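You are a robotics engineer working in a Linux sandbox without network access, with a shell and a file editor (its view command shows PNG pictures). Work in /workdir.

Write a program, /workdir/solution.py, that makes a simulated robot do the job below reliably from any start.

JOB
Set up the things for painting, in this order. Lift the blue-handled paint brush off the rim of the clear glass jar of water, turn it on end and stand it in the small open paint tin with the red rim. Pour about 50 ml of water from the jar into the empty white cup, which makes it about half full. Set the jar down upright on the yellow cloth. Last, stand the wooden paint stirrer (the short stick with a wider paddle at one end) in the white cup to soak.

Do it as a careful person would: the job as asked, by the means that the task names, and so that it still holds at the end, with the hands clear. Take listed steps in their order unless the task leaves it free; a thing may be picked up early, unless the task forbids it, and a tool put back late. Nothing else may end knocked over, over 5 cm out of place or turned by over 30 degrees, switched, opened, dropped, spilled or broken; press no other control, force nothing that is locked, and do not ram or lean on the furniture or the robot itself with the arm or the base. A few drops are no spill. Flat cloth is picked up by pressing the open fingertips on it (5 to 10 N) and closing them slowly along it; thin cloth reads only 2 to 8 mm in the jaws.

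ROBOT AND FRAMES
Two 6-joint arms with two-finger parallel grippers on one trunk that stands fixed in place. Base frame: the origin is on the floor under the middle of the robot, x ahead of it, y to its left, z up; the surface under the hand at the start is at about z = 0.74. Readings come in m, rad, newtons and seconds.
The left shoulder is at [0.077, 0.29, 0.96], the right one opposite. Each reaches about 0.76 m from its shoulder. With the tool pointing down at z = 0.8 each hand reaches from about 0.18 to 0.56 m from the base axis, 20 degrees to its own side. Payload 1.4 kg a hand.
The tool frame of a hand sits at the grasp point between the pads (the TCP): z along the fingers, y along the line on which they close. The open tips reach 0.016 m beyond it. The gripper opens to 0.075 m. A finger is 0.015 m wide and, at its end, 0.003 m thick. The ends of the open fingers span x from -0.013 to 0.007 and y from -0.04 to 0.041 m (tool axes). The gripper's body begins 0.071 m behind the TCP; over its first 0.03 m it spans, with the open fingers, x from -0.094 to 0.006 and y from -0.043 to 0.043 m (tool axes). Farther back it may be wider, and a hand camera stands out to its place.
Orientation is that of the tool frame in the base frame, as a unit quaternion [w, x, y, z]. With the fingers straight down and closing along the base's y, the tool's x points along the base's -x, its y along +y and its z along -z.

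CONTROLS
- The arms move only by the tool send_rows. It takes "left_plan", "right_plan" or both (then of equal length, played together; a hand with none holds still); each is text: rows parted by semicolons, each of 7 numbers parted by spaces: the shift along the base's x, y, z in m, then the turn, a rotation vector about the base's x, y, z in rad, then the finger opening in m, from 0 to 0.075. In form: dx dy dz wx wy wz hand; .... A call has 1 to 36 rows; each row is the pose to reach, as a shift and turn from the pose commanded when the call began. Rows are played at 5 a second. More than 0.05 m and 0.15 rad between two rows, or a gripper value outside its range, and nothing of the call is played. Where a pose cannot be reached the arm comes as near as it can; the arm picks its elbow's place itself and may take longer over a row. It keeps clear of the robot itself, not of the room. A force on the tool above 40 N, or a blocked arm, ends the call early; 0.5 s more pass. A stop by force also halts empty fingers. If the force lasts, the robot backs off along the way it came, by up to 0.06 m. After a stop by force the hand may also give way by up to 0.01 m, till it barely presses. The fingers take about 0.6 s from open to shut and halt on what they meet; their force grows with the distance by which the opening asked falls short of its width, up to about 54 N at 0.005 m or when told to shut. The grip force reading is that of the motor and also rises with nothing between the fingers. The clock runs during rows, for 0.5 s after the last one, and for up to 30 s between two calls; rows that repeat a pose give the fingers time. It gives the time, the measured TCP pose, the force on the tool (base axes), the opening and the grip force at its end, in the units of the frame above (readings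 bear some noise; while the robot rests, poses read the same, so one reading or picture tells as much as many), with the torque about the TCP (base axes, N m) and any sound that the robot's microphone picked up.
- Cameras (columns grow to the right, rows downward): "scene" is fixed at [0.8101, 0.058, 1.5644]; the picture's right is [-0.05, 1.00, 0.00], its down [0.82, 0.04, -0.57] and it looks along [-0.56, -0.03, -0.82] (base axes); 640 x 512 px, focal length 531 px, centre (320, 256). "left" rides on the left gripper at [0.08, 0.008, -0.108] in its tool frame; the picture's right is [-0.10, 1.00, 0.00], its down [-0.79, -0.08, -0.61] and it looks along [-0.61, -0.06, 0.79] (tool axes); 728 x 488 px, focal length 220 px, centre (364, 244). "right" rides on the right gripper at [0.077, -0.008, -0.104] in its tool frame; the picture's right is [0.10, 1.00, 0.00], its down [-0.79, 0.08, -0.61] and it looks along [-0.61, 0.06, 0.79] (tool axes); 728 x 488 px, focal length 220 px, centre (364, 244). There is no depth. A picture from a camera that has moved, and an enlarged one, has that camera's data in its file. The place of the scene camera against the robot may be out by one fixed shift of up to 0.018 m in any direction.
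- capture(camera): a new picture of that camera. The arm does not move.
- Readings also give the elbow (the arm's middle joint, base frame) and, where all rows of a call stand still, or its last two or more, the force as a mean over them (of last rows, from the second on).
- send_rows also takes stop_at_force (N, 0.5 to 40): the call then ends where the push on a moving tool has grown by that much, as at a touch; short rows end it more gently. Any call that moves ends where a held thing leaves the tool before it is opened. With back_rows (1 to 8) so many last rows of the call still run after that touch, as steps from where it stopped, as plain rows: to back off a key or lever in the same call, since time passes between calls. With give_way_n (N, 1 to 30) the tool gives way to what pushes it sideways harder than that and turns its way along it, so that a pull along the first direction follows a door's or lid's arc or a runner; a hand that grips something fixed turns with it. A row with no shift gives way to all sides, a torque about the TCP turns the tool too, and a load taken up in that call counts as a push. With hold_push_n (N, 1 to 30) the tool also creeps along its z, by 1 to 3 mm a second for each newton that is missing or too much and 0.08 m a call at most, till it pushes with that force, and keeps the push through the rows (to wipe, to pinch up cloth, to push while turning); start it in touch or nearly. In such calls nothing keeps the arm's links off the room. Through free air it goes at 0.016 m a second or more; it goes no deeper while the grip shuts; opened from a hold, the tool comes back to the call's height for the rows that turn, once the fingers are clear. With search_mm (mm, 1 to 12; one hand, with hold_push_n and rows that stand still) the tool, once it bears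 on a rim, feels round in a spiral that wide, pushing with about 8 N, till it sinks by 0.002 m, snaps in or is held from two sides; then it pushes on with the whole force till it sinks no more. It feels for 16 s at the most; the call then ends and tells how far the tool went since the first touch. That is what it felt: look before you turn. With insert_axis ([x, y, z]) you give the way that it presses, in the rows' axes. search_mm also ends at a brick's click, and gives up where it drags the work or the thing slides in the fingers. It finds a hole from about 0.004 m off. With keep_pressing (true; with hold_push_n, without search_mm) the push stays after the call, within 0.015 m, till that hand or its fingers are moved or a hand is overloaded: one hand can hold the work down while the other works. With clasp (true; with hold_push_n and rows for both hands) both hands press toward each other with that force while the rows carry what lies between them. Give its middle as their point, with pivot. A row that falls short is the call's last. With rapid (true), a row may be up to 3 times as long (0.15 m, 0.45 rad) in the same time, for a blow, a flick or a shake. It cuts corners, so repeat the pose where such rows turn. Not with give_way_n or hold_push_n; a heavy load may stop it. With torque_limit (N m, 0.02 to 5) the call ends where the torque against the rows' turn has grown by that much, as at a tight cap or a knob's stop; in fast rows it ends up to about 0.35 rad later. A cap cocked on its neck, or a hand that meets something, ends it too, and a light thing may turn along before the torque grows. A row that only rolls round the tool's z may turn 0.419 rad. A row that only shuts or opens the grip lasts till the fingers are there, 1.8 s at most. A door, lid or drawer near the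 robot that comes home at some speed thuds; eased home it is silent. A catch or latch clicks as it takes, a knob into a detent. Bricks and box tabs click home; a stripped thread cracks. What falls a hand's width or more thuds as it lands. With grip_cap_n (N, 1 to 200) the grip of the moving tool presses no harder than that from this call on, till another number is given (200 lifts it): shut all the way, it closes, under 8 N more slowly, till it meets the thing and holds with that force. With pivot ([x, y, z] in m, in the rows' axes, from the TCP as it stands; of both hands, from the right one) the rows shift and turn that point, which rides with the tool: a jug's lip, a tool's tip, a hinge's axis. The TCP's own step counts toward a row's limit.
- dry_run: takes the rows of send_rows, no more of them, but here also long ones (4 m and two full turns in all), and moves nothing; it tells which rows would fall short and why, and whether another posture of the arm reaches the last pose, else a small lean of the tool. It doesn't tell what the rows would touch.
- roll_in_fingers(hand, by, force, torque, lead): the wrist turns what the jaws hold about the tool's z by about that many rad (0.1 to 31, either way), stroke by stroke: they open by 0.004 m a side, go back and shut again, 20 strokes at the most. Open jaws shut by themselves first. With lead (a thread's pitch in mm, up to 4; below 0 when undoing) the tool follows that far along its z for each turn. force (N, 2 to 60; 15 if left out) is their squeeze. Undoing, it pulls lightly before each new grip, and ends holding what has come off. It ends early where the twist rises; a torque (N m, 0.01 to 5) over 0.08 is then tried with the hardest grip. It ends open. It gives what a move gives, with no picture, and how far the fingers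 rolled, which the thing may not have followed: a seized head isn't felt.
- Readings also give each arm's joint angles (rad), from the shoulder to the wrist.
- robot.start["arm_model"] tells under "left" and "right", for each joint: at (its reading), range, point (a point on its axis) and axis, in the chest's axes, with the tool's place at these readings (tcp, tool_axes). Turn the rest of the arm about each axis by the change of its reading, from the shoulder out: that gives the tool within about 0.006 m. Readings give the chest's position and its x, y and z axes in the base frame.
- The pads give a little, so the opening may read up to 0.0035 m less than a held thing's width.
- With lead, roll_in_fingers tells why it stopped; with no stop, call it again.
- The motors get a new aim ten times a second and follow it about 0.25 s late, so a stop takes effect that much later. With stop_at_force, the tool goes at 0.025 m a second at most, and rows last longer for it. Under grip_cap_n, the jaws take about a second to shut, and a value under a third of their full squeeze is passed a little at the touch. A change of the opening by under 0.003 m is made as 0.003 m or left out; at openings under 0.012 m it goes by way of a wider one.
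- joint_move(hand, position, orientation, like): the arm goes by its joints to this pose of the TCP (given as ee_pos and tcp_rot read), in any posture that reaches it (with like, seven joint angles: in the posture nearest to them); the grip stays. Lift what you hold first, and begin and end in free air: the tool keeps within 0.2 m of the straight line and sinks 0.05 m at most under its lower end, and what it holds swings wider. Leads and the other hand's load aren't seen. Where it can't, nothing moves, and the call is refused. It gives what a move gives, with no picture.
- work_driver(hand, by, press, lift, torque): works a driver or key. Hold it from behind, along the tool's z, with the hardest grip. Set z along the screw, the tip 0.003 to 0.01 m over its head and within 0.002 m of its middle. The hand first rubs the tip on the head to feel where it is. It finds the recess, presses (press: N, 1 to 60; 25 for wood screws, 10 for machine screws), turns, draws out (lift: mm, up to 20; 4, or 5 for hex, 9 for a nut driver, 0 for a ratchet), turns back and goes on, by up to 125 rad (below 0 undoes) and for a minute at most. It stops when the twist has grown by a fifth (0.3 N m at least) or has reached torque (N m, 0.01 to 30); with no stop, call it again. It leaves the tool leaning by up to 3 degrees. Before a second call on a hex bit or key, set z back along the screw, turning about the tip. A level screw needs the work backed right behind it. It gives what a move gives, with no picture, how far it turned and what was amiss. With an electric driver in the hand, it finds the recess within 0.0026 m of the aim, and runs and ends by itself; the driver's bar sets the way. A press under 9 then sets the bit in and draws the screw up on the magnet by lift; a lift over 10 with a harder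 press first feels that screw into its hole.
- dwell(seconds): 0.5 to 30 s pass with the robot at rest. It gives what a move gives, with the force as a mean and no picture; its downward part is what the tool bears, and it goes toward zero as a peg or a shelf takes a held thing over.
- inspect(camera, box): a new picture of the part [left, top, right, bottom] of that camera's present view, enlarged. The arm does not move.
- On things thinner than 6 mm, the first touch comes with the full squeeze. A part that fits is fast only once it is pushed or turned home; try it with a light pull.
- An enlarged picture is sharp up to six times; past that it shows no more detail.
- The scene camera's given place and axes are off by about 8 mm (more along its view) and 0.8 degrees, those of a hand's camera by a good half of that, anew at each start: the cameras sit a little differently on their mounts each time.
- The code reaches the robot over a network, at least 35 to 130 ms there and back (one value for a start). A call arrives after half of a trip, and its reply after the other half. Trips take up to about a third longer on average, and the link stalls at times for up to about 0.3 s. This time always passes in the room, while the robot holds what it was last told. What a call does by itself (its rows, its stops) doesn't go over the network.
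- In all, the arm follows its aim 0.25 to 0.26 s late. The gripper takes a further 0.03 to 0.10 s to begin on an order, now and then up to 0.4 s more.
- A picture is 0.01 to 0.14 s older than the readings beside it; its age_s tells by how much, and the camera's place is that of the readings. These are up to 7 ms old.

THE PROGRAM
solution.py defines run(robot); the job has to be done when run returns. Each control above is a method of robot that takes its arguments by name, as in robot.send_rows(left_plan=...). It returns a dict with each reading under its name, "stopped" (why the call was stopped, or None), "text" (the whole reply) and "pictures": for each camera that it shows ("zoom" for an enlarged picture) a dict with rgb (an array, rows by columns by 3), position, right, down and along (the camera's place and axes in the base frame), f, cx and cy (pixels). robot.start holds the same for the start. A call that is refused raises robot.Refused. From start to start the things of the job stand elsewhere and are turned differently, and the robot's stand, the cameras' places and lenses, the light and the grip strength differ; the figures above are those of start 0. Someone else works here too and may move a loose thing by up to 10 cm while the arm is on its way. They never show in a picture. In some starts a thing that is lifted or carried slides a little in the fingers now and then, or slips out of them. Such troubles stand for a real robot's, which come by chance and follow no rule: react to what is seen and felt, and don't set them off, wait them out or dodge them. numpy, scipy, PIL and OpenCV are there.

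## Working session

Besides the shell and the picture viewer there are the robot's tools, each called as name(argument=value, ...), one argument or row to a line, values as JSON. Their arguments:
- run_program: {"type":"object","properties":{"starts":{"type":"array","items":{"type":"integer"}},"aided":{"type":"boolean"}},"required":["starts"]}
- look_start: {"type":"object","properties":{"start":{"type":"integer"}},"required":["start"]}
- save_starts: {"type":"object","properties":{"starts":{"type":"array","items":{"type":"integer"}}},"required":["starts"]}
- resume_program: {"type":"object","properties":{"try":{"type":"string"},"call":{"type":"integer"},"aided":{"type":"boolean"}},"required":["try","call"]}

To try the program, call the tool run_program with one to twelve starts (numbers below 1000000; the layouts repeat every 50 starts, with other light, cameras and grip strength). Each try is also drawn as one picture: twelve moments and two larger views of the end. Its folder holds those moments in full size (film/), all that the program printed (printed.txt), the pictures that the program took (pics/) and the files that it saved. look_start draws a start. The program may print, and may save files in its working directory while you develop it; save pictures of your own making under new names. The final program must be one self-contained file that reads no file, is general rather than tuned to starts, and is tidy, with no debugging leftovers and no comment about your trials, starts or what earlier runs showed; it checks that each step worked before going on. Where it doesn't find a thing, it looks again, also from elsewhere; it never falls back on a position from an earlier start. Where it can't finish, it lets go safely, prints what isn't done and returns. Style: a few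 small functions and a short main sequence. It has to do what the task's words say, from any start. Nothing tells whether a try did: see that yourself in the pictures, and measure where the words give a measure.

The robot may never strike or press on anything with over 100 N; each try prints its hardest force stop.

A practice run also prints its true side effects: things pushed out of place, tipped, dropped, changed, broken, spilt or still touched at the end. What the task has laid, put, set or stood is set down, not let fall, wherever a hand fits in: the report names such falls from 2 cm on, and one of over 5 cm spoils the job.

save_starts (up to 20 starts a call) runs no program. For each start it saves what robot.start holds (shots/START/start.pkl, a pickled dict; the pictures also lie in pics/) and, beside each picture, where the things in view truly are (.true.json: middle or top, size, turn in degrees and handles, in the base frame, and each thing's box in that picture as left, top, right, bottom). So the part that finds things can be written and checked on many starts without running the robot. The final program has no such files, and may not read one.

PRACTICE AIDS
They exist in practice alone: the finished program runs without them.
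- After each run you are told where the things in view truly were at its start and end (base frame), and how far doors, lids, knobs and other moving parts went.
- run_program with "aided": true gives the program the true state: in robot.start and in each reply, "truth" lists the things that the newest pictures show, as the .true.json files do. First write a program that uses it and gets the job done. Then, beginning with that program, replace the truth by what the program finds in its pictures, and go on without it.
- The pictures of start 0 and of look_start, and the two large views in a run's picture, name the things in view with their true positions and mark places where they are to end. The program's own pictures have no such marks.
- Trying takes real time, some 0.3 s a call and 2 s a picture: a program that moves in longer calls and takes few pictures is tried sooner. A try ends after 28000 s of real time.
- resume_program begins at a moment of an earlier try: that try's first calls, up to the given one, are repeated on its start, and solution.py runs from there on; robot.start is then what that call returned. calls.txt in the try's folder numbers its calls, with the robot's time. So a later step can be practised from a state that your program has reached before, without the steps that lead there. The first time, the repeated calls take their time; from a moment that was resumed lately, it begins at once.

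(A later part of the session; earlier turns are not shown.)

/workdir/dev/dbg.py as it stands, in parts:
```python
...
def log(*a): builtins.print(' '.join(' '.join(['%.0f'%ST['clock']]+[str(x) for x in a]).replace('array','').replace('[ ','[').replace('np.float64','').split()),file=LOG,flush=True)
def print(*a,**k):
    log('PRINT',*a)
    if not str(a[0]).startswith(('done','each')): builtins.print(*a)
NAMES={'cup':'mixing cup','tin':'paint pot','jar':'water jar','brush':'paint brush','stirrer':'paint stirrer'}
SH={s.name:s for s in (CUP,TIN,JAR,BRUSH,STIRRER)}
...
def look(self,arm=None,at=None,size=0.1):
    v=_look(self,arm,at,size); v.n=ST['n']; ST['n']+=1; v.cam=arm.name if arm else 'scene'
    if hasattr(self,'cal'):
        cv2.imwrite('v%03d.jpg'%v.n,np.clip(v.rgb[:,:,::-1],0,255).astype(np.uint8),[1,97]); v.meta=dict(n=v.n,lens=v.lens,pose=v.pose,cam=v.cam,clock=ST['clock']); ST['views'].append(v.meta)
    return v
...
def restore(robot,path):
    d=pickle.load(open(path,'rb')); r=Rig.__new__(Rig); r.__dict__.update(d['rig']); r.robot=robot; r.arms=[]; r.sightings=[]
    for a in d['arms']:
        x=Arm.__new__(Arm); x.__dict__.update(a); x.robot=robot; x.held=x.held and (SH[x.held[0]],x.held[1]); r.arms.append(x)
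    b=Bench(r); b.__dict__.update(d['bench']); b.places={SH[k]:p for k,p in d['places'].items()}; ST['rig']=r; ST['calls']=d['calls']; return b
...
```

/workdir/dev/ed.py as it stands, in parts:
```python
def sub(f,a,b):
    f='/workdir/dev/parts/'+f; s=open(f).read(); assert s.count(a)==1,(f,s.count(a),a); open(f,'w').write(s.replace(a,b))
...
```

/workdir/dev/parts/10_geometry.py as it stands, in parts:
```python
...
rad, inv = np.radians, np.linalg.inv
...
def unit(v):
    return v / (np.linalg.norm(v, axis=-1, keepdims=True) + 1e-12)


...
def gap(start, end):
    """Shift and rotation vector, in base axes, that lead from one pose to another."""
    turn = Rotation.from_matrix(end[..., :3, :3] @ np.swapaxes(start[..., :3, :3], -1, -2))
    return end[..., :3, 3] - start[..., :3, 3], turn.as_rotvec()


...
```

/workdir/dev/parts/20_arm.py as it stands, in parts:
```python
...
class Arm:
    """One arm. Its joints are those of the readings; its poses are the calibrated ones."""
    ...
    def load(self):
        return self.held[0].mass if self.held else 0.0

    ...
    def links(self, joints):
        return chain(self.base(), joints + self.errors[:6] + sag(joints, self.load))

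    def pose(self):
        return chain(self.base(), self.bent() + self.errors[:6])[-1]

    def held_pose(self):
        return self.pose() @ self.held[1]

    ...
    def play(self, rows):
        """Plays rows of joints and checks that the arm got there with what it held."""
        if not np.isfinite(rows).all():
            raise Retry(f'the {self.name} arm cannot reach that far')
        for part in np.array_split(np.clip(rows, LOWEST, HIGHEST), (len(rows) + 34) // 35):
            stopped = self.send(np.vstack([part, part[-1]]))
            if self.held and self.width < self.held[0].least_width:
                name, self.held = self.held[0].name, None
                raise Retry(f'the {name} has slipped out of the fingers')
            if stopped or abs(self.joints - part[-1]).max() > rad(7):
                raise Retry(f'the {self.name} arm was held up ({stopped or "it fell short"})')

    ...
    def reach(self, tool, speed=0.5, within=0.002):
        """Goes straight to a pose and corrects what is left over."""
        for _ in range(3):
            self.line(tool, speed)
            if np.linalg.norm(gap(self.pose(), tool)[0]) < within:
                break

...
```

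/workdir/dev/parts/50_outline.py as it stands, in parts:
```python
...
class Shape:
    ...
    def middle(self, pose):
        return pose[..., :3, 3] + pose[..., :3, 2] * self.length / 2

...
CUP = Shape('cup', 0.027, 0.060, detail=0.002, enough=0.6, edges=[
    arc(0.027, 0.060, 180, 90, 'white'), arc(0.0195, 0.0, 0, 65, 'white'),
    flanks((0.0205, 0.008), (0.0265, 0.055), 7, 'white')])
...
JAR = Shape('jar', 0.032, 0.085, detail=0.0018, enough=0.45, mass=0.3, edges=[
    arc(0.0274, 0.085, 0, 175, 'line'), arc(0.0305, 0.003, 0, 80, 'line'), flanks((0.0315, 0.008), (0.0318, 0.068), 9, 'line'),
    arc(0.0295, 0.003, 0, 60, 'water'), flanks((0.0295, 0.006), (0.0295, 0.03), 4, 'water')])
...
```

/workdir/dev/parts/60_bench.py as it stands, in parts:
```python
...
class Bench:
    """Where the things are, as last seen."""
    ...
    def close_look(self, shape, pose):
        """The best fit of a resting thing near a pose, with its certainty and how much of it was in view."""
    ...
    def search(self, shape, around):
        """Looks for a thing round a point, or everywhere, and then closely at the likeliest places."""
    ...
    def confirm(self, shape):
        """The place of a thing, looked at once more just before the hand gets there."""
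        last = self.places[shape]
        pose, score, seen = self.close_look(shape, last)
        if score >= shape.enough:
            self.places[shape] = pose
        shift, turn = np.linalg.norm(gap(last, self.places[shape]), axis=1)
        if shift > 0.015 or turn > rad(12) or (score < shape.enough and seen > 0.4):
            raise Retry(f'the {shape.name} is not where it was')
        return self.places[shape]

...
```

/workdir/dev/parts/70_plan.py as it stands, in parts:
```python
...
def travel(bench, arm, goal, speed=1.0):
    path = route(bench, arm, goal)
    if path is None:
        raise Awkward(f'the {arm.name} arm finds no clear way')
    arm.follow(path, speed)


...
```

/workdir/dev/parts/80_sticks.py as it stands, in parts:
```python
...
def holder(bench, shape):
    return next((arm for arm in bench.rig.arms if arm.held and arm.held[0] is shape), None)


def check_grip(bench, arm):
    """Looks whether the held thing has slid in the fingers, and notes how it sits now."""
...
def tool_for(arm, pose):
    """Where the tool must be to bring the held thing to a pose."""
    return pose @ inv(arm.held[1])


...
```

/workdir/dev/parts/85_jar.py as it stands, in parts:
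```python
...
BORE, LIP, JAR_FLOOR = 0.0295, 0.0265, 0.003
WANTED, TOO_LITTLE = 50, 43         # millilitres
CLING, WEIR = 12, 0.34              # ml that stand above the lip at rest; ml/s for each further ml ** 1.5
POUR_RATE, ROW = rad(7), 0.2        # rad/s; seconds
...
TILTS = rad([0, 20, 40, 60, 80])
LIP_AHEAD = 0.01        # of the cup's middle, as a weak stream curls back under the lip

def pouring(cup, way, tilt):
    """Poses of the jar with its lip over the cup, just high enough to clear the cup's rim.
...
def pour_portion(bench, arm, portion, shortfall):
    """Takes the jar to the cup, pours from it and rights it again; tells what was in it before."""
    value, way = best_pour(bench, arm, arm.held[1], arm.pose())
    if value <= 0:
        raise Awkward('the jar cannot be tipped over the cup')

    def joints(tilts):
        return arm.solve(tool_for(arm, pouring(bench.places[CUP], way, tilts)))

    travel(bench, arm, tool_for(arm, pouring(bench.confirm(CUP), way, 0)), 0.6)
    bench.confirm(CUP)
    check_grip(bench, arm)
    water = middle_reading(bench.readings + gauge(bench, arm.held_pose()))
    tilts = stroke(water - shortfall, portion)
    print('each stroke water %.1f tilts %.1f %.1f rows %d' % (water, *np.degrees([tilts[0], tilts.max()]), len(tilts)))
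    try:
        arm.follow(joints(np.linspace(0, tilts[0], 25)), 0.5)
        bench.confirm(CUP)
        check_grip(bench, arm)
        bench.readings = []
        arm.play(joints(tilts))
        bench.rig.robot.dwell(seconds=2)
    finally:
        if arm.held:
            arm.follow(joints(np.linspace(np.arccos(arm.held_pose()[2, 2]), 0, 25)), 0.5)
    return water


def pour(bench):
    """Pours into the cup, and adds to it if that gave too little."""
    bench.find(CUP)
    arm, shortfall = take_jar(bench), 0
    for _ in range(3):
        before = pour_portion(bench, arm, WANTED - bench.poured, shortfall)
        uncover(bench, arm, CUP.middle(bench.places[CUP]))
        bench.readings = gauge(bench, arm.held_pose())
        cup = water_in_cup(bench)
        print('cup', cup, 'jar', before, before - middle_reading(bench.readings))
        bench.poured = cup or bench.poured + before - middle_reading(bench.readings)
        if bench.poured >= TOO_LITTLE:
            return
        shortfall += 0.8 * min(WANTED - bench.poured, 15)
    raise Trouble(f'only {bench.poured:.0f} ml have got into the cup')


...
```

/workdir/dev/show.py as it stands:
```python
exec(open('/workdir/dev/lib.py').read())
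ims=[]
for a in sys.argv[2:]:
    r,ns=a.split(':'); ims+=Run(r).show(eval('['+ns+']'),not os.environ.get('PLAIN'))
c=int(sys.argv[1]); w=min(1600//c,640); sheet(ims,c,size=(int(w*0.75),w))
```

View /workdir/dev/m0.png

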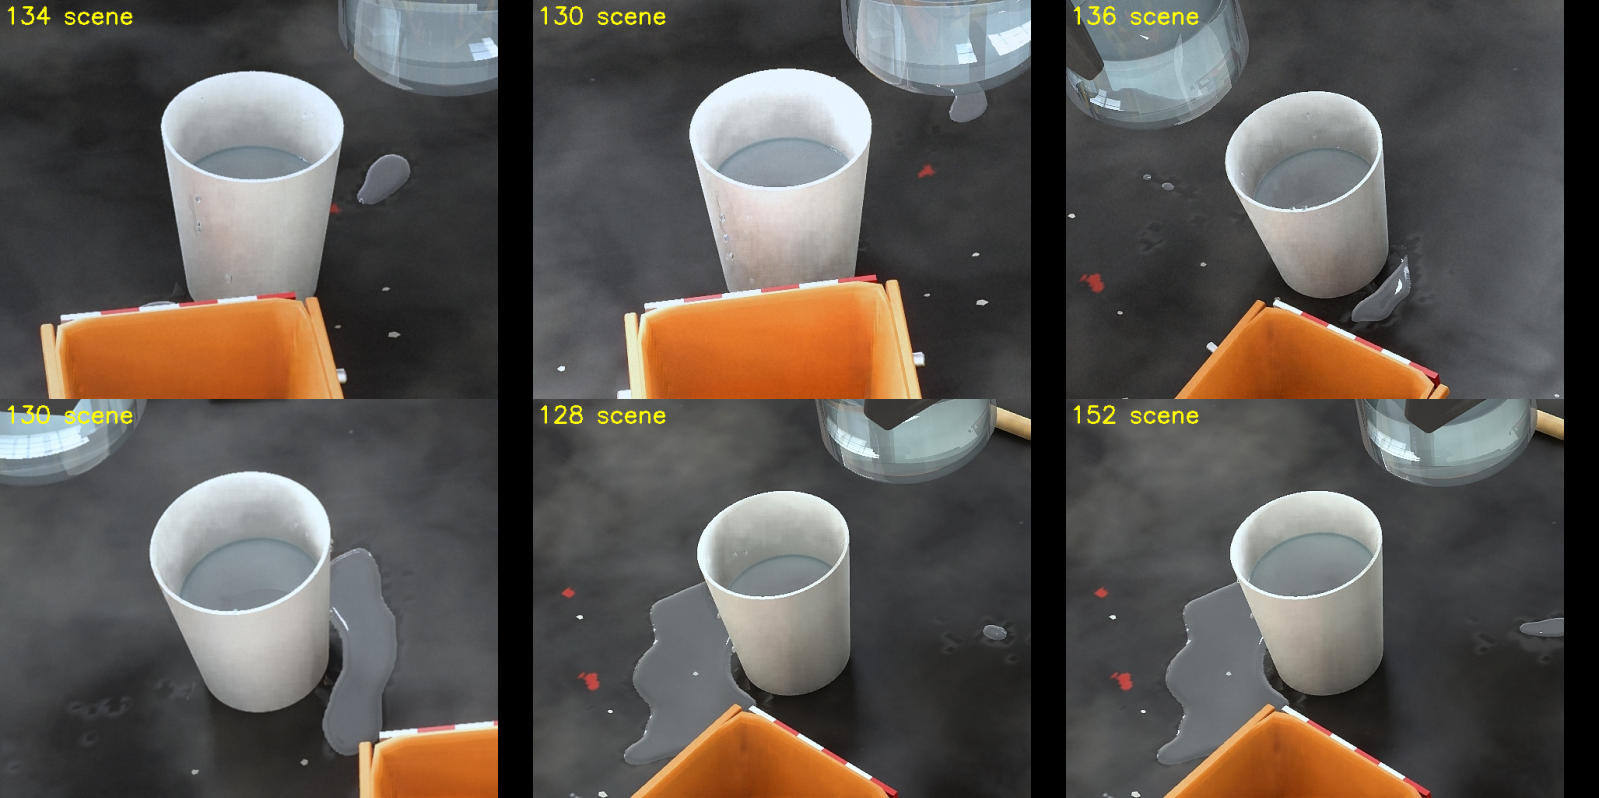

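```bash
cd /workdir/dev; cat ed.py; cat mk.sh; python - <<'E'
from ed import *
sub('20_arm.py','''            if stopped or abs(self.joints - part[-1]).max() > rad(7):
''','''            shift, turn = np.linalg.norm(gap(self.pose(), self.links(part[-1])[-1]), axis=1)
            if stopped or shift > 0.035 or turn > rad(12):
''')
sub('85_jar.py','''    travel(bench, arm, tool_for(arm, pouring(bench.confirm(CUP), way, 0)), 0.6)
    bench.confirm(CUP)
''','''    travel(bench, arm, tool_for(arm, pouring(bench.confirm(CUP), way, 0)), 0.6)
    arm.reach(tool_for(arm, pouring(bench.confirm(CUP), way, 0)), 0.3, within=0.004)
''')
sub('85_jar.py','''        bench.confirm(CUP)
        check_grip(bench, arm)
        bench.readings = []
''','''        check_grip(bench, arm)
        arm.reach(tool_for(arm, pouring(bench.confirm(CUP), way, tilts[0])), 0.3)
        bench.readings = []
''')
sub('85_jar.py','LIP_AHEAD = 0.01 ','LIP_AHEAD = 0.003')
sub('85_jar.py','CLING, WEIR = 12,','CLING, WEIR = 16,')
E
cat > x_pour.py <<'E'


def lip_log(b,arm,tag):
    P=arm.held_pose(); ax=P[:3,2]; d=unit(ax*(X+Y)) if P[2,2]<0.99 else ST.get('d',X); ST['d']=d
    low=unit(d-ax*(d@ax)); F=np.stack([d,np.cross(Z,d),Z])
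    lip=P[:3,3]+ax*JAR.length+0.028*low-b.places[CUP][:3,3]-CUP.length*Z
    tj,tc=ST['truth'].get('water jar'),ST['truth'].get('mixing cup')
    true=np.array(tj['centre'])+ax*JAR.length/2+0.028*low-np.array(tc['centre'])-CUP.length/2*Z if tj and tc else lip*0
    log('LIP',tag,'tilt %.1f'%np.degrees(np.arccos(P[2,2])),tj and tj['tilt'],'est',F@lip*1e3,'true',F@true*1e3)
def experiment(robot):
    b=restore(robot,CK); arm=holder(b,JAR)
    _s=Arm.send
    def s(self,rows,**k):
        r=_s(self,rows,**k)
        if self.held and self.held_pose()[2,2]<0.9: lip_log(b,self,'%d rows'%len(rows))
        return r
    Arm.send=s
    if SPLIT:
        _p=Arm.play
        def p(self,rows):
            t=np.arccos((self.links(rows)[-1]@self.held[1])[:,2,2]); k=t.argmax()
            if 2<k<len(rows)-3 and t[k]>0.9:
                _p(self,rows[:k-1]); b.rig.look(None,CUP.middle(b.places[CUP])+0.04*Z,0.14); _p(self,rows[k+1:])
            else: _p(self,rows)
        Arm.play=p
    pour(b)
CK='/workdir/runs/022_start4/ck162.pkl'; SPLIT=True
E
./mk.sh dbg.py x_pour.py
```

```text
def sub(f,a,b):
    f='/workdir/dev/parts/'+f; s=open(f).read(); assert s.count(a)==1,(f,s.count(a),a); open(f,'w').write(s.replace(a,b))
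def cut(f,a,b,new):
    f='/workdir/dev/parts/'+f; s=open(f).read(); i=s.index(a); j=s.index(b,i+1) if b else len(s); open(f,'w').write(s[:i]+new+s[j:])
#!/bin/sh
cd /workdir/dev; cat parts/*.py "$@" > ../solution.py
```

resume_program(
  try="022_start4",
  call=162,
  aided=true,
)

```text
start 4: the program ran to its end; ended at 261 s after 38 calls; force stops 0; side effects: water jar is still touched; picture: runs/024_start4/film.png
truly, at the start (base frame, m): paint brush middle [0.406, 0.121, 0.83], turned -90.0 degrees; paint pot middle [0.29, 0.252, 0.763], turned 41.0 degrees; water jar middle [0.405, 0.12, 0.782], turned -90.0 degrees; mixing cup middle [0.423, -0.064, 0.77], turned -130.0 degrees; yellow duster middle [0.623, 0.156, 0.74], its own corners [[0.523, 0.26, 0.741], [0.517, 0.062, 0.741], [0.716, 0.056, 0.742], [0.722, 0.253, 0.741]], 100% lying open; paint stirrer middle [0.286, -0.115, 0.744], turned -83.0 degrees; model skip middle [0.53, 0.005, 0.763], turned 0.0 degrees; spare wheel middle [0.52, -0.245, 0.751], turned -90.0 degrees; spare floor panel middle [0.545, 0.45, 0.744], turned -90.0 degrees; model timber middle [0.585, -0.138, 0.747], turned -85.0 degrees; model timber middle [0.61, -0.075, 0.747], turned -104.0 degrees; model timber middle [0.6, -0.16, 0.747], turned -86.0 degrees
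truly, at the end (base frame, m): paint brush middle [0.303, 0.228, 0.823], turned 131.0 degrees; paint pot middle [0.294, 0.239, 0.763], turned 46.0 degrees; water jar middle [0.358, -0.043, 0.86], turned -179.0 degrees; mixing cup middle [0.423, -0.064, 0.77], turned -130.0 degrees; yellow duster middle [0.623, 0.156, 0.74], its own corners [[0.523, 0.26, 0.741], [0.517, 0.062, 0.741], [0.716, 0.056, 0.742], [0.722, 0.253, 0.741]], 100% lying open; paint stirrer middle [0.286, -0.115, 0.744], turned -83.0 degrees; stray screw middle [0.482, -0.057, 0.742], turned -106.0 degrees; model skip middle [0.53, 0.005, 0.763], turned 0.0 degrees; stray screw middle [0.491, -0.181, 0.742], turned 20.0 degrees; model timber middle [0.585, -0.138, 0.747], turned -85.0 degrees; model timber middle [0.61, -0.075, 0.747], turned -104.0 degrees; spare wheel middle [0.52, -0.245, 0.751], turned -90.0 degrees; model timber middle [0.6, -0.16, 0.747], turned -86.0 degrees; cup of nuts middle [0.655, 0.015, 0.77], turned -90.0 degrees; model pallet middle [0.625, -0.255, 0.745], turned -99.0 degrees; green battery middle [0.53, -0.35, 0.75], turned -86.0 degrees
truly, parts that move: near cab door turns from 0 (shut) to 80 (open) degrees: 0 at the start, 0 to 0 on the way, 0 at the end; far cab door turns from 0 (shut) to 80 (open) degrees: 0 at the start, 0 to 0 on the way, 0 at the end; truck front wheels turns from 0 (shut) to 360 (open) degrees: -0 at the start, -0 to -0 on the way, -0 at the end
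cup 47.95213929103931 jar 133.96457933253942 51.01977808202771
```

```bash
cd /workdir/runs/024_start4; cut -c1-170 log.txt | grep -v "fit "; python - <<'E'
import pickle
d=pickle.load(open('dbg.pkl','rb')); print([(v['n'],v['cam'][0],round(v['clock'])) for v in d['views']])
E
```

```text
228 travel #168 ('right', ([50.5, 45.2, 74.8, 68.9, 54.9, 100.2])) (84s)
230 reach #172 ('right', ([1.1, 0.6, 3.7]), 'w63.2', ([-0.6, -1.1, -3.8])) (12s)
230 PRINT each gauge [71.1 8.2 53.3 27.1 133.3 11.7]
230 PRINT each stroke water 134.0 tilts 48.6 71.0 rows 25
238 LIP 24 rows tilt 46.8 46 est [6.3 -0.9 50.4] true [6.3 -2.1 48.7]
242 LIP 3 rows tilt 48.0 48 est [2.8 2.8 42.8] true [2.9 4.6 41.6]
243 LIP 2 rows tilt 49.0 48 est [1.6 -4.9 37.9] true [0.9 -3.3 36.8]
245 LIP 3 rows tilt 48.8 48 est [2.8 2.1 38.8] true [2.3 3.8 39. ]
245 reach #188 ('right', ([-1.7, -2. , 2.2]), 'w63.2', ([-0.5, 0.5, -4.6])) (42s)
248 LIP 16 rows tilt 67.4 67 est [3.5 1.7 28.3] true [2.6 3.4 27.5]
251 LIP 9 rows tilt 43.6 43 est [0.2 -0.2 45.1] true [-0.6 1.3 44.5]
261 PRINT each gauge [93.6 12.2 80.7 27. 83.4 64.9]
261 PRINT each cup level 36.0 score 0.92 v23
261 PRINT cup 47.95213929103931 jar 133.96457933253942 51.01977808202771
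261 end 914s
[(0, 's', 0), (1, 'l', 0), (2, 's', 0), (3, 'l', 0), (4, 's', 228), (5, 'l', 228), (6, 'r', 228), (7, 's', 230), (8, 'l', 230), (9, 'r', 230), (10, 's', 230), (11, 'l', 230), (12, 'r', 230), (13, 's', 238), (14, 'l', 238), (15, 'r', 238), (16, 's', 238), (17, 'l', 238), (18, 'r', 238), (19, 's', 248), (20, 's', 261), (21, 'l', 261), (22, 'r', 261), (23, 's', 261), (24, 'l', 261), (25, 'r', 261)]
```

```bash
cd /workdir/dev; PLAIN=1 python show.py 2 024_start4:19,23
```

```text
(no output)
```

View /workdir/dev/m0.png

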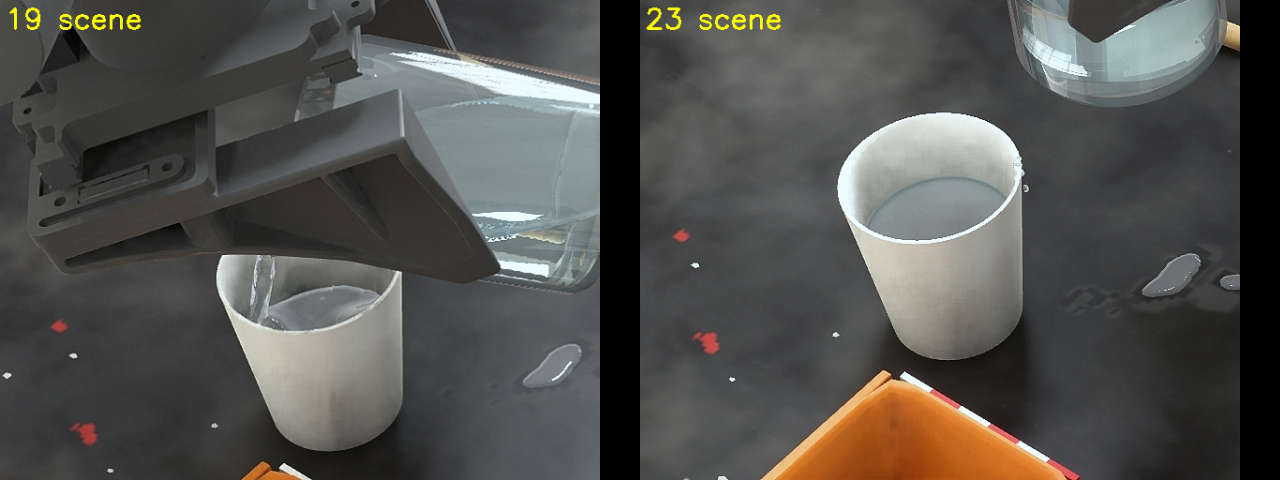

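```bash
cd /workdir/dev; python - <<'E'
from ed import *
sub('85_jar.py',"way, tilts[0])), 0.3)\n","way, tilts[0])), 0.3, within=0.005)\n")
sub('85_jar.py',"way, 0)), 0.3, within=0.004)\n","way, 0)), 0.3, within=0.005)\n")
sub('85_jar.py',"0.8 * min(WANTED","0.4 * min(WANTED")
sub('85_jar.py',"TOO_LITTLE = 50, 43 ","TOO_LITTLE = 50, 42 ")
import re,glob,collections
import numpy as np
R=collections.defaultdict(list)
for f in glob.glob('/workdir/runs/0[12]*/log.txt'):
    for l in open(f):
        m=re.search(r'fit (\w+) v(\d+) ([\d.-]+)/([\d.]+) .*err \[([^\]]*)\]',l)
        if m and m[1] in('cup','tin'):
            e=np.array(m[5].split(),float); R[m[1]].append((float(m[3]),float(m[4]),np.hypot(*e[:2]),f.split('/')[-2],m[2]))
for k,v in R.items():
    print(k,len(v),'seen pct',np.percentile([x[1] for x in v],[0,1,5,25]),[x for x in sorted(v,key=lambda x:x[1])[:6]])
    print(' low score',[(x[0],x[1],round(x[2]),x[3],x[4]) for x in v if x[0]<0.62 and x[2]<15][:12])
E
```

```text
tin 248 seen pct [0.    0.    0.335 1.1  ] [(0.0, 0.0, np.float64(14.326548781894402), '010_start5', '80'), (0.0, 0.0, np.float64(14.326548781894402), '010_start5', '99'), (0.0, 0.0, np.float64(14.326548781894402), '010_start5', '117'), (0.0, 0.0, np.float64(14.326548781894402), '010_start5', '131'), (0.11, 0.1, np.float64(27.38795355626265), '019_start1', '80'), (0.11, 0.1, np.float64(26.608457302143616), '019_start1', '85')]
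 low score [(0.0, 0.0, 14, '010_start5', '80'), (0.0, 0.0, 14, '010_start5', '99'), (0.0, 0.0, 14, '010_start5', '117'), (0.0, 0.0, 14, '010_start5', '131'), (0.41, 0.2, 8, '010_start5', '149'), (0.41, 0.2, 8, '010_start5', '153'), (0.41, 0.2, 9, '010_start5', '162')]
cup 172 seen pct [0.9   0.971 1.2   1.7  ] [(0.95, 0.9, np.float64(8.049844718999243), '019_start1', '153'), (0.95, 0.9, np.float64(7.87210264160726), '019_start1', '177'), (0.85, 1.0, np.float64(6.251399843235114), '022_start4', '143'), (0.91, 1.1, np.float64(6.029925372672534), '022_start4', '119'), (0.93, 1.1, np.float64(6.029925372672534), '024_start4', '16'), (0.85, 1.2, np.float64(0.3605551275463989), '011_start16', '117')]
 low score [(0.39, 1.9, 14, '011_start16', '120'), (0.39, 1.9, 14, '011_start16', '123'), (0.4, 1.9, 14, '011_start16', '129'), (0.51, 1.5, 10, '011_start16', '135'), (0.39, 1.9, 14, '011_start16', '143')]
```

```bash
cd /workdir/dev; python - <<'E'
from ed import *
sub('60_bench.py','''        pose, score, seen = self.close_look(shape, last)
        if score >= shape.enough:
''','''        pose, score, seen = self.close_look(shape, last)
        if score < shape.enough and not shape.colour:
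            pose, score, _ = self.search(shape, shape.middle(last))
        if score >= shape.enough:
''')
E
cat >> dbg.py <<'E'
def lip_log(b,arm,tag):
    P=arm.held_pose(); ax=P[:3,2]; d=unit(ax*(X+Y))
    low=unit(d-ax*(d@ax)); F=np.stack([d,np.cross(Z,d),Z])
    lip=P[:3,3]+ax*JAR.length+0.028*low-b.places[CUP][:3,3]-CUP.length*Z
    tj,tc=ST['truth'].get('water jar'),ST['truth'].get('mixing cup')
    true=np.array(tj['centre'])+ax*JAR.length/2+0.028*low-np.array(tc['centre'])-CUP.length/2*Z if tj and tc else lip*0
    log('LIP',tag,'tilt %.1f'%np.degrees(np.arccos(P[2,2])),tj and tj['tilt'],'est',F@lip*1e3,'true',F@true*1e3)
_binit=Bench.__init__
def binit(self,rig): _binit(self,rig); ST['bench']=self
Bench.__init__=binit
_send2=Arm.send
def send2(self,rows,**k):
    r=_send2(self,rows,**k)
    if self.held and self.held[0] is JAR and self.held_pose()[2,2]<0.9: lip_log(ST['bench'],self,'%d rows'%len(rows))
    return r
Arm.send=send2
E
./mk.sh dbg.py; cat fake.py | head -50; timeout 550 python fake.py 'range(0,6)' 2>&1 | tail -12 | cut -c1-200
```

```text
# offline planner test on the saved layouts
exec(open('/workdir/dev/lib.py').read())
class R: pass
def world(s):
    r=R(); r.start=pickle.load(open(f'/workdir/shots/{s}/start.pkl','rb')); rig=Rig(r); T=truth(s); b=Bench(rig)
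    for a in rig.arms:
        a.joints=PARK*a.mirror()
        def follow(path,speed=1,a=a):
            assert np.isfinite(path).all(); a.joints=path[-1]; a.last=path
        a.follow=follow
    for sh in (CUP,TIN,JAR): b.places[sh]=frame(T[NAMES[sh.name]]['centre'][:2]+[BENCH])
    c=T['paint brush']; b.places[BRUSH]=lying(BRUSH,c['centre'],rad(c['yaw']))
    c=T['paint stirrer']; b.places[STIRRER]=lying(STIRRER,c['centre'],rad(c['yaw']))
    if b.places[BRUSH][1,2]<0: b.places[BRUSH]=lying(BRUSH,T['paint brush']['centre'],rad(T['paint brush']['yaw']+180))
    near=np.full(PLAN.shape[:2],1.0)
    for n,t in T.items():
        if n not in NAMES.values() and 'size' in t:
            L=apply(inv(frame(t['centre'])@spin(2,rad(t['yaw']))),PLAN); near=np.minimum(near,np.hypot(*[np.maximum(abs(L[...,k])-t['size'][k]/2,0) for k in(0,1)]))
    b.clutter=near
    c=T['yellow duster']['centre']; P=PLAN[::10,::10]; ins=0.1-np.linalg.norm((P-c)[...,:2],axis=-1); b.cloth=P[ins>.048],ins[ins>.048]
    return b
def go(b,a,goal):
    travel(b,a,goal); return room(b,a,a.last,a.opening,a.held).min()*1e3
def stick(b,st,ve):
    pre=''; val,a,g=best_stick_grasp(b,st,ve)
    if val<0.008:
        a,g,rest=best_shift(b,st); a.opening=0.034; pre='SHIFT(%.0f)%s %.0f '%(val*1e3,a.name[0],merit(b,a,approach(g),0.034,spare=[st]).min()*1e3); go(b,a,backed(g,0.08)); a.held=st,inv(g)@b.places.pop(st); a.joints=a.solve(raised(g,0.04))
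        pre+='(%.0f) '%go(b,a,tool_for(a,raised(rest,0.04))); a.held=None; b.places[st]=rest; go(b,a,a.links(PARK*a.mirror())[-1]); val,a,g=best_stick_grasp(b,st,ve)
    a.opening=0.034; m=merit(b,a,approach(g),0.034,spare=[st]).min()
    r1=go(b,a,backed(g,0.08)); a.held=st,inv(g)@b.places.pop(st); a.joints=a.solve(raised(g,0.04))
    v,P=best_stance(b,a,*a.held,ve); r2=go(b,a,tool_for(a,raised(P[0],0.01))); t=tool_for(a,P[-1]); a.joints=a.solve(backed(t,0.07)); a.held=None
    b.places[st]=P[-1]; r3=go(b,a,a.links(PARK*a.mirror())[-1])
    return pre+f"{a.name[0]} r{np.degrees(np.arcsin(g[2,1])):.0f} sl{np.degrees(np.arccos(-g[2,2])):.0f} {m*1e3:.0f}/{v*1e3:.0f} ({min(r1,r2,r3):.0f})"
def jar(b):
    a,g=best_jar_grasp(b); a.opening=OPEN; m=merit(b,a,approach(g),OPEN,spare=[JAR]).min(); hd=np.degrees(np.arctan2(g[1,2],g[0,2]))
    r1=go(b,a,backed(g,0.08)); a.held=JAR,inv(g)@b.places.pop(JAR); a.joints=a.solve(raised(g,0.04))
    v,h=best_pour(b,a,a.held[1],a.pose()); r2=go(b,a,tool_for(a,pouring(b.places[CUP],h,0)))
    w,p=best_on_cloth(b,a,a.held[1],a.pose()); r3=go(b,a,tool_for(a,raised(p,0.04))); a.joints=a.solve(backed(tool_for(a,p),0.07)); a.held=None; b.places[JAR]=p
    r4=go(b,a,a.links(PARK*a.mirror())[-1])
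    return f"{a.name[0]} dn{np.degrees(np.arcsin(-g[2,2])):.0f}{'f' if g[2,0]>0 else ''} hd{hd:.0f},{np.degrees(h[0]):.0f},{np.degrees(h[1]):.0f} {m*1e3:.0f}/{v*1e3:.0f}/{w*1e3:.0f} ({min(r1,r2,r3,r4):.0f})"
if __name__=='__main__':
  for s in eval(sys.argv[1]):
    t=time.time(); out=[]
    try:
        b=world(s); out.append(stick(b,BRUSH,TIN)); out.append(jar(b))
        p=b.places[STIRRER]; out.append(stick(b,STIRRER,CUP))
        m=frame(STIRRER.middle(p)); b.places[STIRRER]=m@spin(2,np.pi)@inv(m)@p; out.append(stick(b,STIRRER,CUP))
    except (Trouble,Retry,KeyError) as e: out.append('!! '+repr(e))
    print(s,' | '.join(out),'%.0fs'%(time.time()-t),flush=True)
0 l r0 sl20 23/22 (28) | r dn37 hd30,330,0 25/25/25 (13) | r r-0 sl0 21/22 (27) | SHIFT(6)l 21 (29) r r-0 sl0 21/22 (27) 8s
1 l r0 sl20 23/25 (28) | r dn45 hd105,315,0 22/20/17 (13) | r r-0 sl0 21/22 (27) | r r-0 sl0 21/22 (27) 7s
2 l r0 sl20 23/22 (28) | r dn55 hd90,315,0 25/22/25 (13) | SHIFT(7)r 21 (29) r r-0 sl0 21/22 (27) | r r-0 sl0 21/24 (27) 5s
3 l r0 sl20 23/25 (28) | r dn45 hd-15,120,0 25/25/20 (13) | SHIFT(4)r 18 (39) l r-0 sl0 21/23 (27) | l r10 sl14 19/17 (27) 6s
4 l r0 sl20 23/21 (28) | r dn37 hd45,315,0 25/25/15 (13) | r r-0 sl0 21/22 (27) | r r0 sl10 21/21 (27) 5s
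5 l r0 sl20 23/25 (28) | r dn45 hd75,315,0 22/25/25 (13) | r r-0 sl10 21/21 (27) | r r-0 sl0 21/22 (27) 5s
```

```bash
cd /workdir/dev; timeout 550 python fake.py 'range(6,40)' 2>&1 | grep -c .
```

```text
34
```

run_program(
  starts=[3,60,61,62,63,64,65,66,67,68],
  aided=true,
)

```text
start 3: the simulator could not run this start; take another

start 60: the simulator could not run this start; take another

start 61: the program ran to its end; ended at 468 s after 287 calls; force stops 0; side effects: none; picture: runs/025_start61/film.png
truly, at the start (base frame, m): paint brush middle [0.406, 0.071, 0.83], turned -90.0 degrees; paint pot middle [0.407, 0.327, 0.763], turned 25.0 degrees; water jar middle [0.405, 0.07, 0.782], turned -90.0 degrees; mixing cup middle [0.415, -0.065, 0.77], turned 13.0 degrees; yellow duster middle [0.623, 0.106, 0.74], its own corners [[0.523, 0.21, 0.741], [0.517, 0.012, 0.741], [0.716, 0.006, 0.742], [0.722, 0.203, 0.741]], 100% lying open; paint stirrer middle [0.392, -0.164, 0.744], turned -31.0 degrees; model skip middle [0.53, -0.045, 0.763], turned 0.0 degrees; spare wheel middle [0.52, -0.295, 0.751], turned -90.0 degrees; model timber middle [0.585, -0.188, 0.747], turned -85.0 degrees; spare floor panel middle [0.545, 0.4, 0.744], turned -90.0 degrees; model timber middle [0.61, -0.125, 0.747], turned -104.0 degrees
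truly, at the end (base frame, m): paint brush middle [0.417, 0.356, 0.823], turned -93.0 degrees; paint pot middle [0.413, 0.335, 0.763], turned 28.0 degrees; water jar middle [0.589, 0.077, 0.783], turned -121.0 degrees; mixing cup middle [0.415, -0.064, 0.77], turned 13.0 degrees; yellow duster middle [0.623, 0.106, 0.74], its own corners [[0.523, 0.21, 0.741], [0.517, 0.012, 0.741], [0.716, 0.006, 0.742], [0.722, 0.203, 0.741]], 100% lying open; paint stirrer middle [0.407, -0.049, 0.798], turned -69.0 degrees; near cab door middle [0.225, -0.595, 0.899], turned to 0.0 degrees (shut 0.0, open 80.0); far cab door middle [0.399, -0.595, 0.899], turned to 0.0 degrees (shut 0.0, open 80.0); model truck middle [0.312, -0.807, 0.885], turned -90.0 degrees; spare wheel middle [0.52, -0.295, 0.751], turned -90.0 degrees; stray screw middle [0.464, 0.493, 0.742], turned -111.0 degrees; green battery middle [0.53, -0.4, 0.75], turned -86.0 degrees; spare floor panel middle [0.545, 0.4, 0.744], turned -90.0 degrees
truly, parts that move: far cab door turns from 0 (shut) to 80 (open) degrees: 0 at the start, 0 to 0 on the way, 0 at the end; near cab door turns from 0 (shut) to 80 (open) degrees: 0 at the start, 0 to 0 on the way, 0 at the end; drill switch turns from 0 (shut) to 24 (open) degrees: -0 at the start, -0 to -0 on the way, -0 at the end; truck front wheels turns from 0 (shut) to 360 (open) degrees: -0 at the start, -0 to -0 on the way, -0 at the end
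cup 51.67218539255494 jar 133.28108658084278 53.95293934376501

start 62: the program did not end by itself; ended at 126 s after 75 calls; force stops 0; side effects: none; picture: runs/025_start62/film.png
truly, at the start (base frame, m): paint brush middle [0.406, 0.071, 0.83], turned -90.0 degrees; paint pot middle [0.425, 0.235, 0.763], turned -31.0 degrees; water jar middle [0.405, 0.07, 0.782], turned -90.0 degrees; mixing cup middle [0.402, -0.034, 0.77], turned 48.0 degrees; yellow duster middle [0.623, 0.106, 0.74], its own corners [[0.523, 0.21, 0.741], [0.517, 0.012, 0.741], [0.716, 0.006, 0.742], [0.722, 0.203, 0.741]], 100% lying open; paint stirrer middle [0.314, -0.228, 0.744], turned -80.0 degrees; model skip middle [0.53, -0.045, 0.763], turned 0.0 degrees; spare wheel middle [0.52, -0.295, 0.751], turned -90.0 degrees; model timber middle [0.585, -0.188, 0.747], turned -85.0 degrees; spare floor panel middle [0.545, 0.4, 0.744], turned -90.0 degrees; model timber middle [0.61, -0.125, 0.747], turned -104.0 degrees; model timber middle [0.6, -0.21, 0.747], turned -86.0 degrees
truly, at the end (base frame, m): paint brush middle [0.406, 0.071, 0.83], turned -90.0 degrees; paint pot middle [0.425, 0.235, 0.763], turned -31.0 degrees; water jar middle [0.405, 0.07, 0.782], turned -90.0 degrees; mixing cup middle [0.402, -0.034, 0.77], turned 48.0 degrees; yellow duster middle [0.623, 0.106, 0.74], its own corners [[0.523, 0.21, 0.741], [0.517, 0.012, 0.741], [0.716, 0.006, 0.742], [0.722, 0.203, 0.741]], 100% lying open; paint stirrer middle [0.314, -0.228, 0.744], turned -80.0 degrees; near cab door middle [0.225, -0.595, 0.899], turned to 0.0 degrees (shut 0.0, open 80.0); far cab door middle [0.399, -0.595, 0.899], turned to 0.0 degrees (shut 0.0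, open 80.0); model truck middle [0.312, -0.807, 0.885], turned -90.0 degrees; truck front wheels middle [0.312, -0.615, 0.783], turned to -0.0 degrees (shut 0.0, open 360.0); spare wheel middle [0.52, -0.295, 0.751], turned -90.0 degrees; green battery middle [0.53, -0.4, 0.75], turned -86.0 degrees; spare floor panel middle [0.545, 0.4, 0.744], turned -90.0 degrees
truly, parts that move: near cab door turns from 0 (shut) to 80 (open) degrees: 0 at the start, 0 to 0 on the way, 0 at the end; truck front wheels turns from 0 (shut) to 360 (open) degrees: -0 at the start, -0 to -0 on the way, -0 at the end; far cab door turns from 0 (shut) to 80 (open) degrees: 0 at the start, 0 to 0 on the way, 0 at the end

start 63: the program ran to its end; ended at 476 s after 282 calls; force stops 0; side effects: none; picture: runs/025_start63/film.png
truly, at the start (base frame, m): paint brush middle [0.456, 0.071, 0.83], turned -90.0 degrees; paint pot middle [0.312, 0.174, 0.763], turned -23.0 degrees; water jar middle [0.455, 0.07, 0.782], turned -90.0 degrees; mixing cup middle [0.444, -0.033, 0.77], turned -170.0 degrees; yellow duster middle [0.673, 0.106, 0.74], its own corners [[0.573, 0.21, 0.741], [0.567, 0.012, 0.741], [0.766, 0.006, 0.742], [0.772, 0.203, 0.741]], 100% lying open; paint stirrer middle [0.384, -0.248, 0.744], turned 148.0 degrees; model skip middle [0.58, -0.045, 0.763], turned 0.0 degrees
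truly, at the end (base frame, m): paint brush middle [0.318, 0.148, 0.823], turned 106.0 degrees; paint pot middle [0.312, 0.17, 0.763], turned -21.0 degrees; water jar middle [0.626, 0.078, 0.783], turned -136.0 degrees; mixing cup middle [0.444, -0.033, 0.77], turned -169.0 degrees; yellow duster middle [0.673, 0.106, 0.74], its own corners [[0.573, 0.21, 0.741], [0.567, 0.012, 0.741], [0.766, 0.006, 0.742], [0.772, 0.203, 0.741]], 100% lying open; paint stirrer middle [0.445, -0.015, 0.798], turned -89.0 degrees; near cab door middle [0.275, -0.595, 0.899], turned to 0.0 degrees (shut 0.0, open 80.0); far cab door middle [0.449, -0.595, 0.899], turned to 0.0 degrees (shut 0.0, open 80.0); model truck middle [0.362, -0.807, 0.885], turned -90.0 degrees; truck front wheels middle [0.362, -0.615, 0.783], turned to -0.0 degrees (shut 0.0, open 360.0)
truly, parts that move: near cab door turns from 0 (shut) to 80 (open) degrees: 0 at the start, 0 to 0 on the way, 0 at the end; far cab door turns from 0 (shut) to 80 (open) degrees: 0 at the start, 0 to 0 on the way, 0 at the end; truck front wheels turns from 0 (shut) to 360 (open) degrees: -0 at the start, -0 to -0 on the way, -0 at the end
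cup 52.93253950419716 jar 133.31695118902357 52.91921437277472

start 64: the simulator could not run this start; take another

start 65: the simulator could not run this start; take another

start 66: the simulator could not run this start; take another

start 67: the simulator could not run this start; take another

start 68: the program ran to its end; ended at 483 s after 295 calls; force stops 0; side effects: none; picture: runs/025_start68/film.png
truly, at the start (base frame, m): paint brush middle [0.406, 0.071, 0.83], turned -90.0 degrees; paint pot middle [0.372, 0.238, 0.763], turned 131.0 degrees; water jar middle [0.405, 0.07, 0.782], turned -90.0 degrees; mixing cup middle [0.422, -0.066, 0.77], turned 176.0 degrees; yellow duster middle [0.623, 0.106, 0.74], its own corners [[0.523, 0.21, 0.741], [0.517, 0.012, 0.741], [0.716, 0.006, 0.742], [0.722, 0.203, 0.741]], 100% lying open; paint stirrer middle [0.397, -0.238, 0.744], turned 106.0 degrees; model skip middle [0.53, -0.045, 0.763], turned 0.0 degrees; stray screw middle [0.491, -0.231, 0.742], turned 20.0 degrees; spare wheel middle [0.52, -0.295, 0.751], turned -90.0 degrees; model timber middle [0.585, -0.188, 0.747], turned -85.0 degrees; spare floor panel middle [0.545, 0.4, 0.744], turned -90.0 degrees; model timber middle [0.61, -0.125, 0.747], turned -104.0 degrees
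truly, at the end (base frame, m): paint brush middle [0.383, 0.263, 0.823], turned -107.0 degrees; paint pot middle [0.375, 0.242, 0.763], turned 128.0 degrees; water jar middle [0.602, 0.106, 0.783], turned -105.0 degrees; mixing cup middle [0.422, -0.066, 0.77], turned 176.0 degrees; yellow duster middle [0.623, 0.106, 0.74], its own corners [[0.523, 0.21, 0.741], [0.517, 0.012, 0.741], [0.716, 0.006, 0.742], [0.722, 0.203, 0.741]], 100% lying open; paint stirrer middle [0.437, -0.074, 0.798], turned 157.0 degrees; near cab door middle [0.225, -0.595, 0.899], turned to 0.0 degrees (shut 0.0, open 80.0); far cab door middle [0.399, -0.595, 0.899], turned to 0.0 degrees (shut 0.0, open 80.0); model truck middle [0.312, -0.807, 0.885], turned -90.0 degrees; stray screw middle [0.491, -0.231, 0.742], turned 20.0 degrees; spare wheel middle [0.52, -0.295, 0.751], turned -90.0 degrees; green battery middle [0.53, -0.4, 0.75], turned -86.0 degrees; spare floor panel middle [0.545, 0.4, 0.744], turned -90.0 degrees
truly, parts that move: far cab door turns from 0 (shut) to 80 (open) degrees: 0 at the start, 0 to 0 on the way, 0 at the end; near cab door turns from 0 (shut) to 80 (open) degrees: 0 at the start, 0 to 0 on the way, 0 at the end; truck front wheels turns from 0 (shut) to 360 (open) degrees: -0 at the start, -0 to -0 on the way, -0 at the end
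cup 51.67218539255494 jar 133.9236983766816 53.15859474339936
the stirrer has not stayed in the cup; trying again
```

```bash
cd /workdir/runs; ls -d 025*; free -m; df -h /workdir | tail -1; cat /sys/fs/cgroup/memory.max /sys/fs/cgroup/memory.peak 2>/dev/null; cat /sys/fs/cgroup/memory.events 2>/dev/null; for d in 025*; do echo == $d $(ls $d | wc -l); tail -2 $d/log.txt 2>/dev/null| cut -c1-160; tail -3 $d/printed.txt 2>/dev/null | cut -c1-200; done; ps aux --sort=-rss | head -5 | cut -c1-160
```

```text
025_start3
025_start60
025_start61
025_start62
025_start63
025_start64
025_start65
025_start66
025_start67
025_start68
               total        used        free      shared  buff/cache   available
Mem:            3984         370        3282          13         567        3614
Swap:              0           0           0
/dev/vda        252G  5.7G   76G   7% /
== 025_start3 103
86 fit stirrer v65 0.42/2.8 (s50/8 l20/10 r39/10) d [-5.2 -15.4 0. ] 6 tilt 90 err [318.4 -50.5 0. ] 0 0.74
86 fit stirrer v65 0.45/2.8 (s53/8 l33/10 r35/10) d [6.6 -5.4 9.7] 4 tilt 94 err [324.6 -51.6 6. ] 0 0.74
== 025_start60 92
88 fit brush v51 0.61/3.0 (s85/10 l14/10 r8/10) d [14.6 29.6 58.6] 13 tilt 102 err [-9.8 -17.6 -18.3] 15 0.821
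88 fit jar v54 0.70/2.5 (s63/8 l81/9 r83/9) d [0. 2.5 0. ] 0 tilt 0 err [-5. -4.8 0.5] 0 0.74
== 025_start61 355
459 fit stirrer v186 0.46/3.0 (s51/10 l37/10 r39/10) d [-2.3 -1.1 2.5] 2 tilt 33 err [6.7 -0.5 -0.5] 59 0.743
459 end 1778s
cup 51.67218539255494 jar 133.28108658084278 53.95293934376501
== 025_start62 76
86 fit brush v49 0.63/3.0 (s65/10 l60/10 r58/10) d [-2.5 0.3 0. ] 1 tilt 90 err [-4.7 48.4 1. ] 15 0.821
86 fit brush v49 0.82/3.0 (s84/10 l71/10 r85/10) d [-3.5 -49.6 0. ] 2 tilt 90 err [-5.1 -1.6 1. ] 15 0.821
== 025_start63 351
466 fit stirrer v184 0.56/3.0 (s58/10 l48/10 r57/10) d [-0.7 -1.2 2.3] 2 tilt 32 err [-13. 2.2 0.1] 59 0.743
466 end 1837s
cup 52.93253950419716 jar 133.31695118902357 52.91921437277472
== 025_start64 68
86 fit brush v45 0.52/3.0 (s56/10 l19/10 r69/10) d [0.8 52.9 -0. ] 1 tilt 90 err [-3.7 51.9 1. ] 15 0.821
86 fit brush v48 0.56/3.0 (s83/10 l3/10 r1/10) d [-0. -0.8 0. ] 0 tilt 90 err [-26.8 -31.8 -60. ] 15 0.821
== 025_start65 88
86 fit brush v52 0.56/3.0 (s84/10 l1/10 r4/10) d [19.5 4.4 17.2] 2 tilt 91 err [-50.8 -14.2 -44.8] 15 0.821
86 fit jar v55 0.80/2.6 (s77/9 l85/9 r88/9) d [-2.3 -0. 0. ] 0 tilt 0 err [-0.6 -1.2 0.5] 0 0.74
== 025_start66 82
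88 fit brush v52 0.32/2.9 (s33/10 l29/9 r30/10) d [-1.9 -62.5 0. ] 3 tilt 90 err [-1.6 26.1 1. ] 15 0.821
88 fit brush v52 0.64/3.0 (s66/10 l60/10 r63/10) d [-5.2 0.2 -5.1] 3 tilt 89 err [0.2 53.7 -2.7] 15 0.821
== 025_start67 58
86 fit cup v37 0.68/3.0 (s74/10 l51/10 r61/10) d [1.1 1.3 0. ] 0 tilt 0 err [231.1 84.3 0. ] 0 0.74
86 fit cup v40 0.30/3.0 (s37/10 l21/10 r14/10) d [-0.4 0.3 0. ] 0 tilt 0 err [-11.9 192.8 0. ] 0 0.74
== 025_start68 375
468 fit stirrer v196 0.43/3.0 (s55/10 l25/10 r18/10) d [7.6 3.8 2.1] 5 tilt 31 err [4.3 6.2 0.1] 59 0.743
468 end 1817s
cup 51.67218539255494 jar 133.9236983766816 53.15859474339936
the stirrer has not stayed in the cup; trying again
USER       PID %CPU %MEM    VSZ   RSS TTY      STAT START   TIME COMMAND
root         1  0.4  0.3  65960 13696 ?        S<Ll 09:09   1:51 /process_api --firecracker-init --addr 0.0.0.0:2024 --max-ws-buffer-size 32768 --block-local-co
agent    27433  0.0  0.1   7112  4224 ?        R    15:33   0:00 ps aux --sort=-rss
agent    27435  0.0  0.0   7696  3380 ?        S    15:33   0:00 cut -c1-160
```

```bash
cd /workdir/dev; dmesg 2>/dev/null | grep -i -c "out of memory"; dmesg 2>/dev/null | grep -i "killed process" | tail -2 | cut -c1-200; grep -h -E "LIP|fit (stirrer|brush).*tilt ([0-3]?[0-9]) err.* (5[0-9]|6[0-9]|7[0-9]|8[0-9]|90) 0.74" ../runs/025_start6[138]/log.txt | cut -c1-140; n=$(grep "fit stirrer" ../runs/025_start68/log.txt | tail -3 | head -1 | sed 's/.* v\([0-9]*\) .*/\1/'); python show.py 3 025_start68:$n,$n+1,$n+2
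```

```text
0
260 fit brush v91 0.74/2.0 (s79/10 l60/10) d [9. 2.1 -1.6] 6 tilt 7 err [5.5 1.8 -2.2] 84 0.744
319 LIP 24 rows tilt 47.7 48 est [5.9 -1.9 48.5] true [3.6 -3.1 47.9]
326 LIP 3 rows tilt 48.8 49 est [3.1 3.9 43. ] true [2.3 3.5 42.9]
327 LIP 2 rows tilt 49.3 49 est [1.3 -4. 38.3] true [0.9 -3.4 38.5]
328 LIP 2 rows tilt 49.0 49 est [2.6 4.9 41. ] true [2.3 4.9 40.7]
334 LIP 26 rows tilt 43.1 43 est [0.7 -2.3 45.9] true [0.7 -1.2 45.9]
459 fit stirrer v176 0.47/3.0 (s51/10 l36/10 r44/10) d [-2.6 -1.1 2. ] 2 tilt 33 err [6.4 -0.7 -0.9] 59 0.743
459 fit brush v181 0.68/2.0 (s69/10 l66/10) d [4.8 2.7 2.6] 6 tilt 6 err [7.2 1.5 2.1] 84 0.744
459 fit stirrer v186 0.46/3.0 (s51/10 l37/10 r39/10) d [-2.3 -1.1 2.5] 2 tilt 33 err [6.7 -0.5 -0.5] 59 0.743
265 fit brush v90 0.75/2.0 (s81/10 l61/10) d [5.5 1.7 -1. ] 5 tilt 7 err [-9.6 0.4 -1.5] 82 0.744
330 LIP 23 rows tilt 46.6 47 est [7.3 -0.2 50.5] true [6.3 -2.3 48.9]
338 LIP 3 rows tilt 48.4 48 est [3.3 0.6 43. ] true [3. 0.6 42.3]
344 LIP 26 rows tilt 43.4 43 est [0.6 -1.9 42.3] true [-0.7 -1. 42.7]
466 fit stirrer v174 0.57/3.0 (s59/10 l49/10 r57/10) d [-0.6 -1.4 2.4] 2 tilt 32 err [-12.7 2.2 0.2] 59 0.743
466 fit brush v179 0.75/2.0 (s81/10 l58/10) d [5.6 2.2 -2.5] 4 tilt 7 err [-11.3 0.6 -3.1] 82 0.744
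466 fit stirrer v184 0.56/3.0 (s58/10 l48/10 r57/10) d [-0.7 -1.2 2.3] 2 tilt 32 err [-13. 2.2 0.1] 59 0.743
269 fit brush v96 0.70/2.0 (s73/10 l62/10) d [7.4 2.3 -0.7] 4 tilt 9 err [-0.9 2.3 -1.6] 83 0.744
331 LIP 23 rows tilt 46.9 47 est [5.4 -2.5 49.7] true [4.9 -3. 47.6]
339 LIP 3 rows tilt 48.4 48 est [3.4 1.5 41.4] true [2.3 2.4 40.2]
345 LIP 26 rows tilt 43.3 43 est [2.9 0.2 46.4] true [2.2 1.1 44.7]
468 fit stirrer v180 0.41/3.0 (s46/10 l40/10 r19/10) d [3.5 -1.1 3.3] 3 tilt 33 err [2.1 2.1 0.6] 59 0.743
468 fit stirrer v186 0.43/3.0 (s54/10 l25/10 r20/10) d [7.8 4. 2.2] 5 tilt 32 err [4.4 6.3 0.2] 59 0.743
468 fit brush v191 0.70/2.0 (s72/10 l63/10) d [7.3 3.3 -1.2] 4 tilt 8 err [-0.8 2.4 -2. ] 83 0.744
468 fit stirrer v196 0.43/3.0 (s55/10 l25/10 r18/10) d [7.6 3.8 2.1] 5 tilt 31 err [4.3 6.2 0.1] 59 0.743
```

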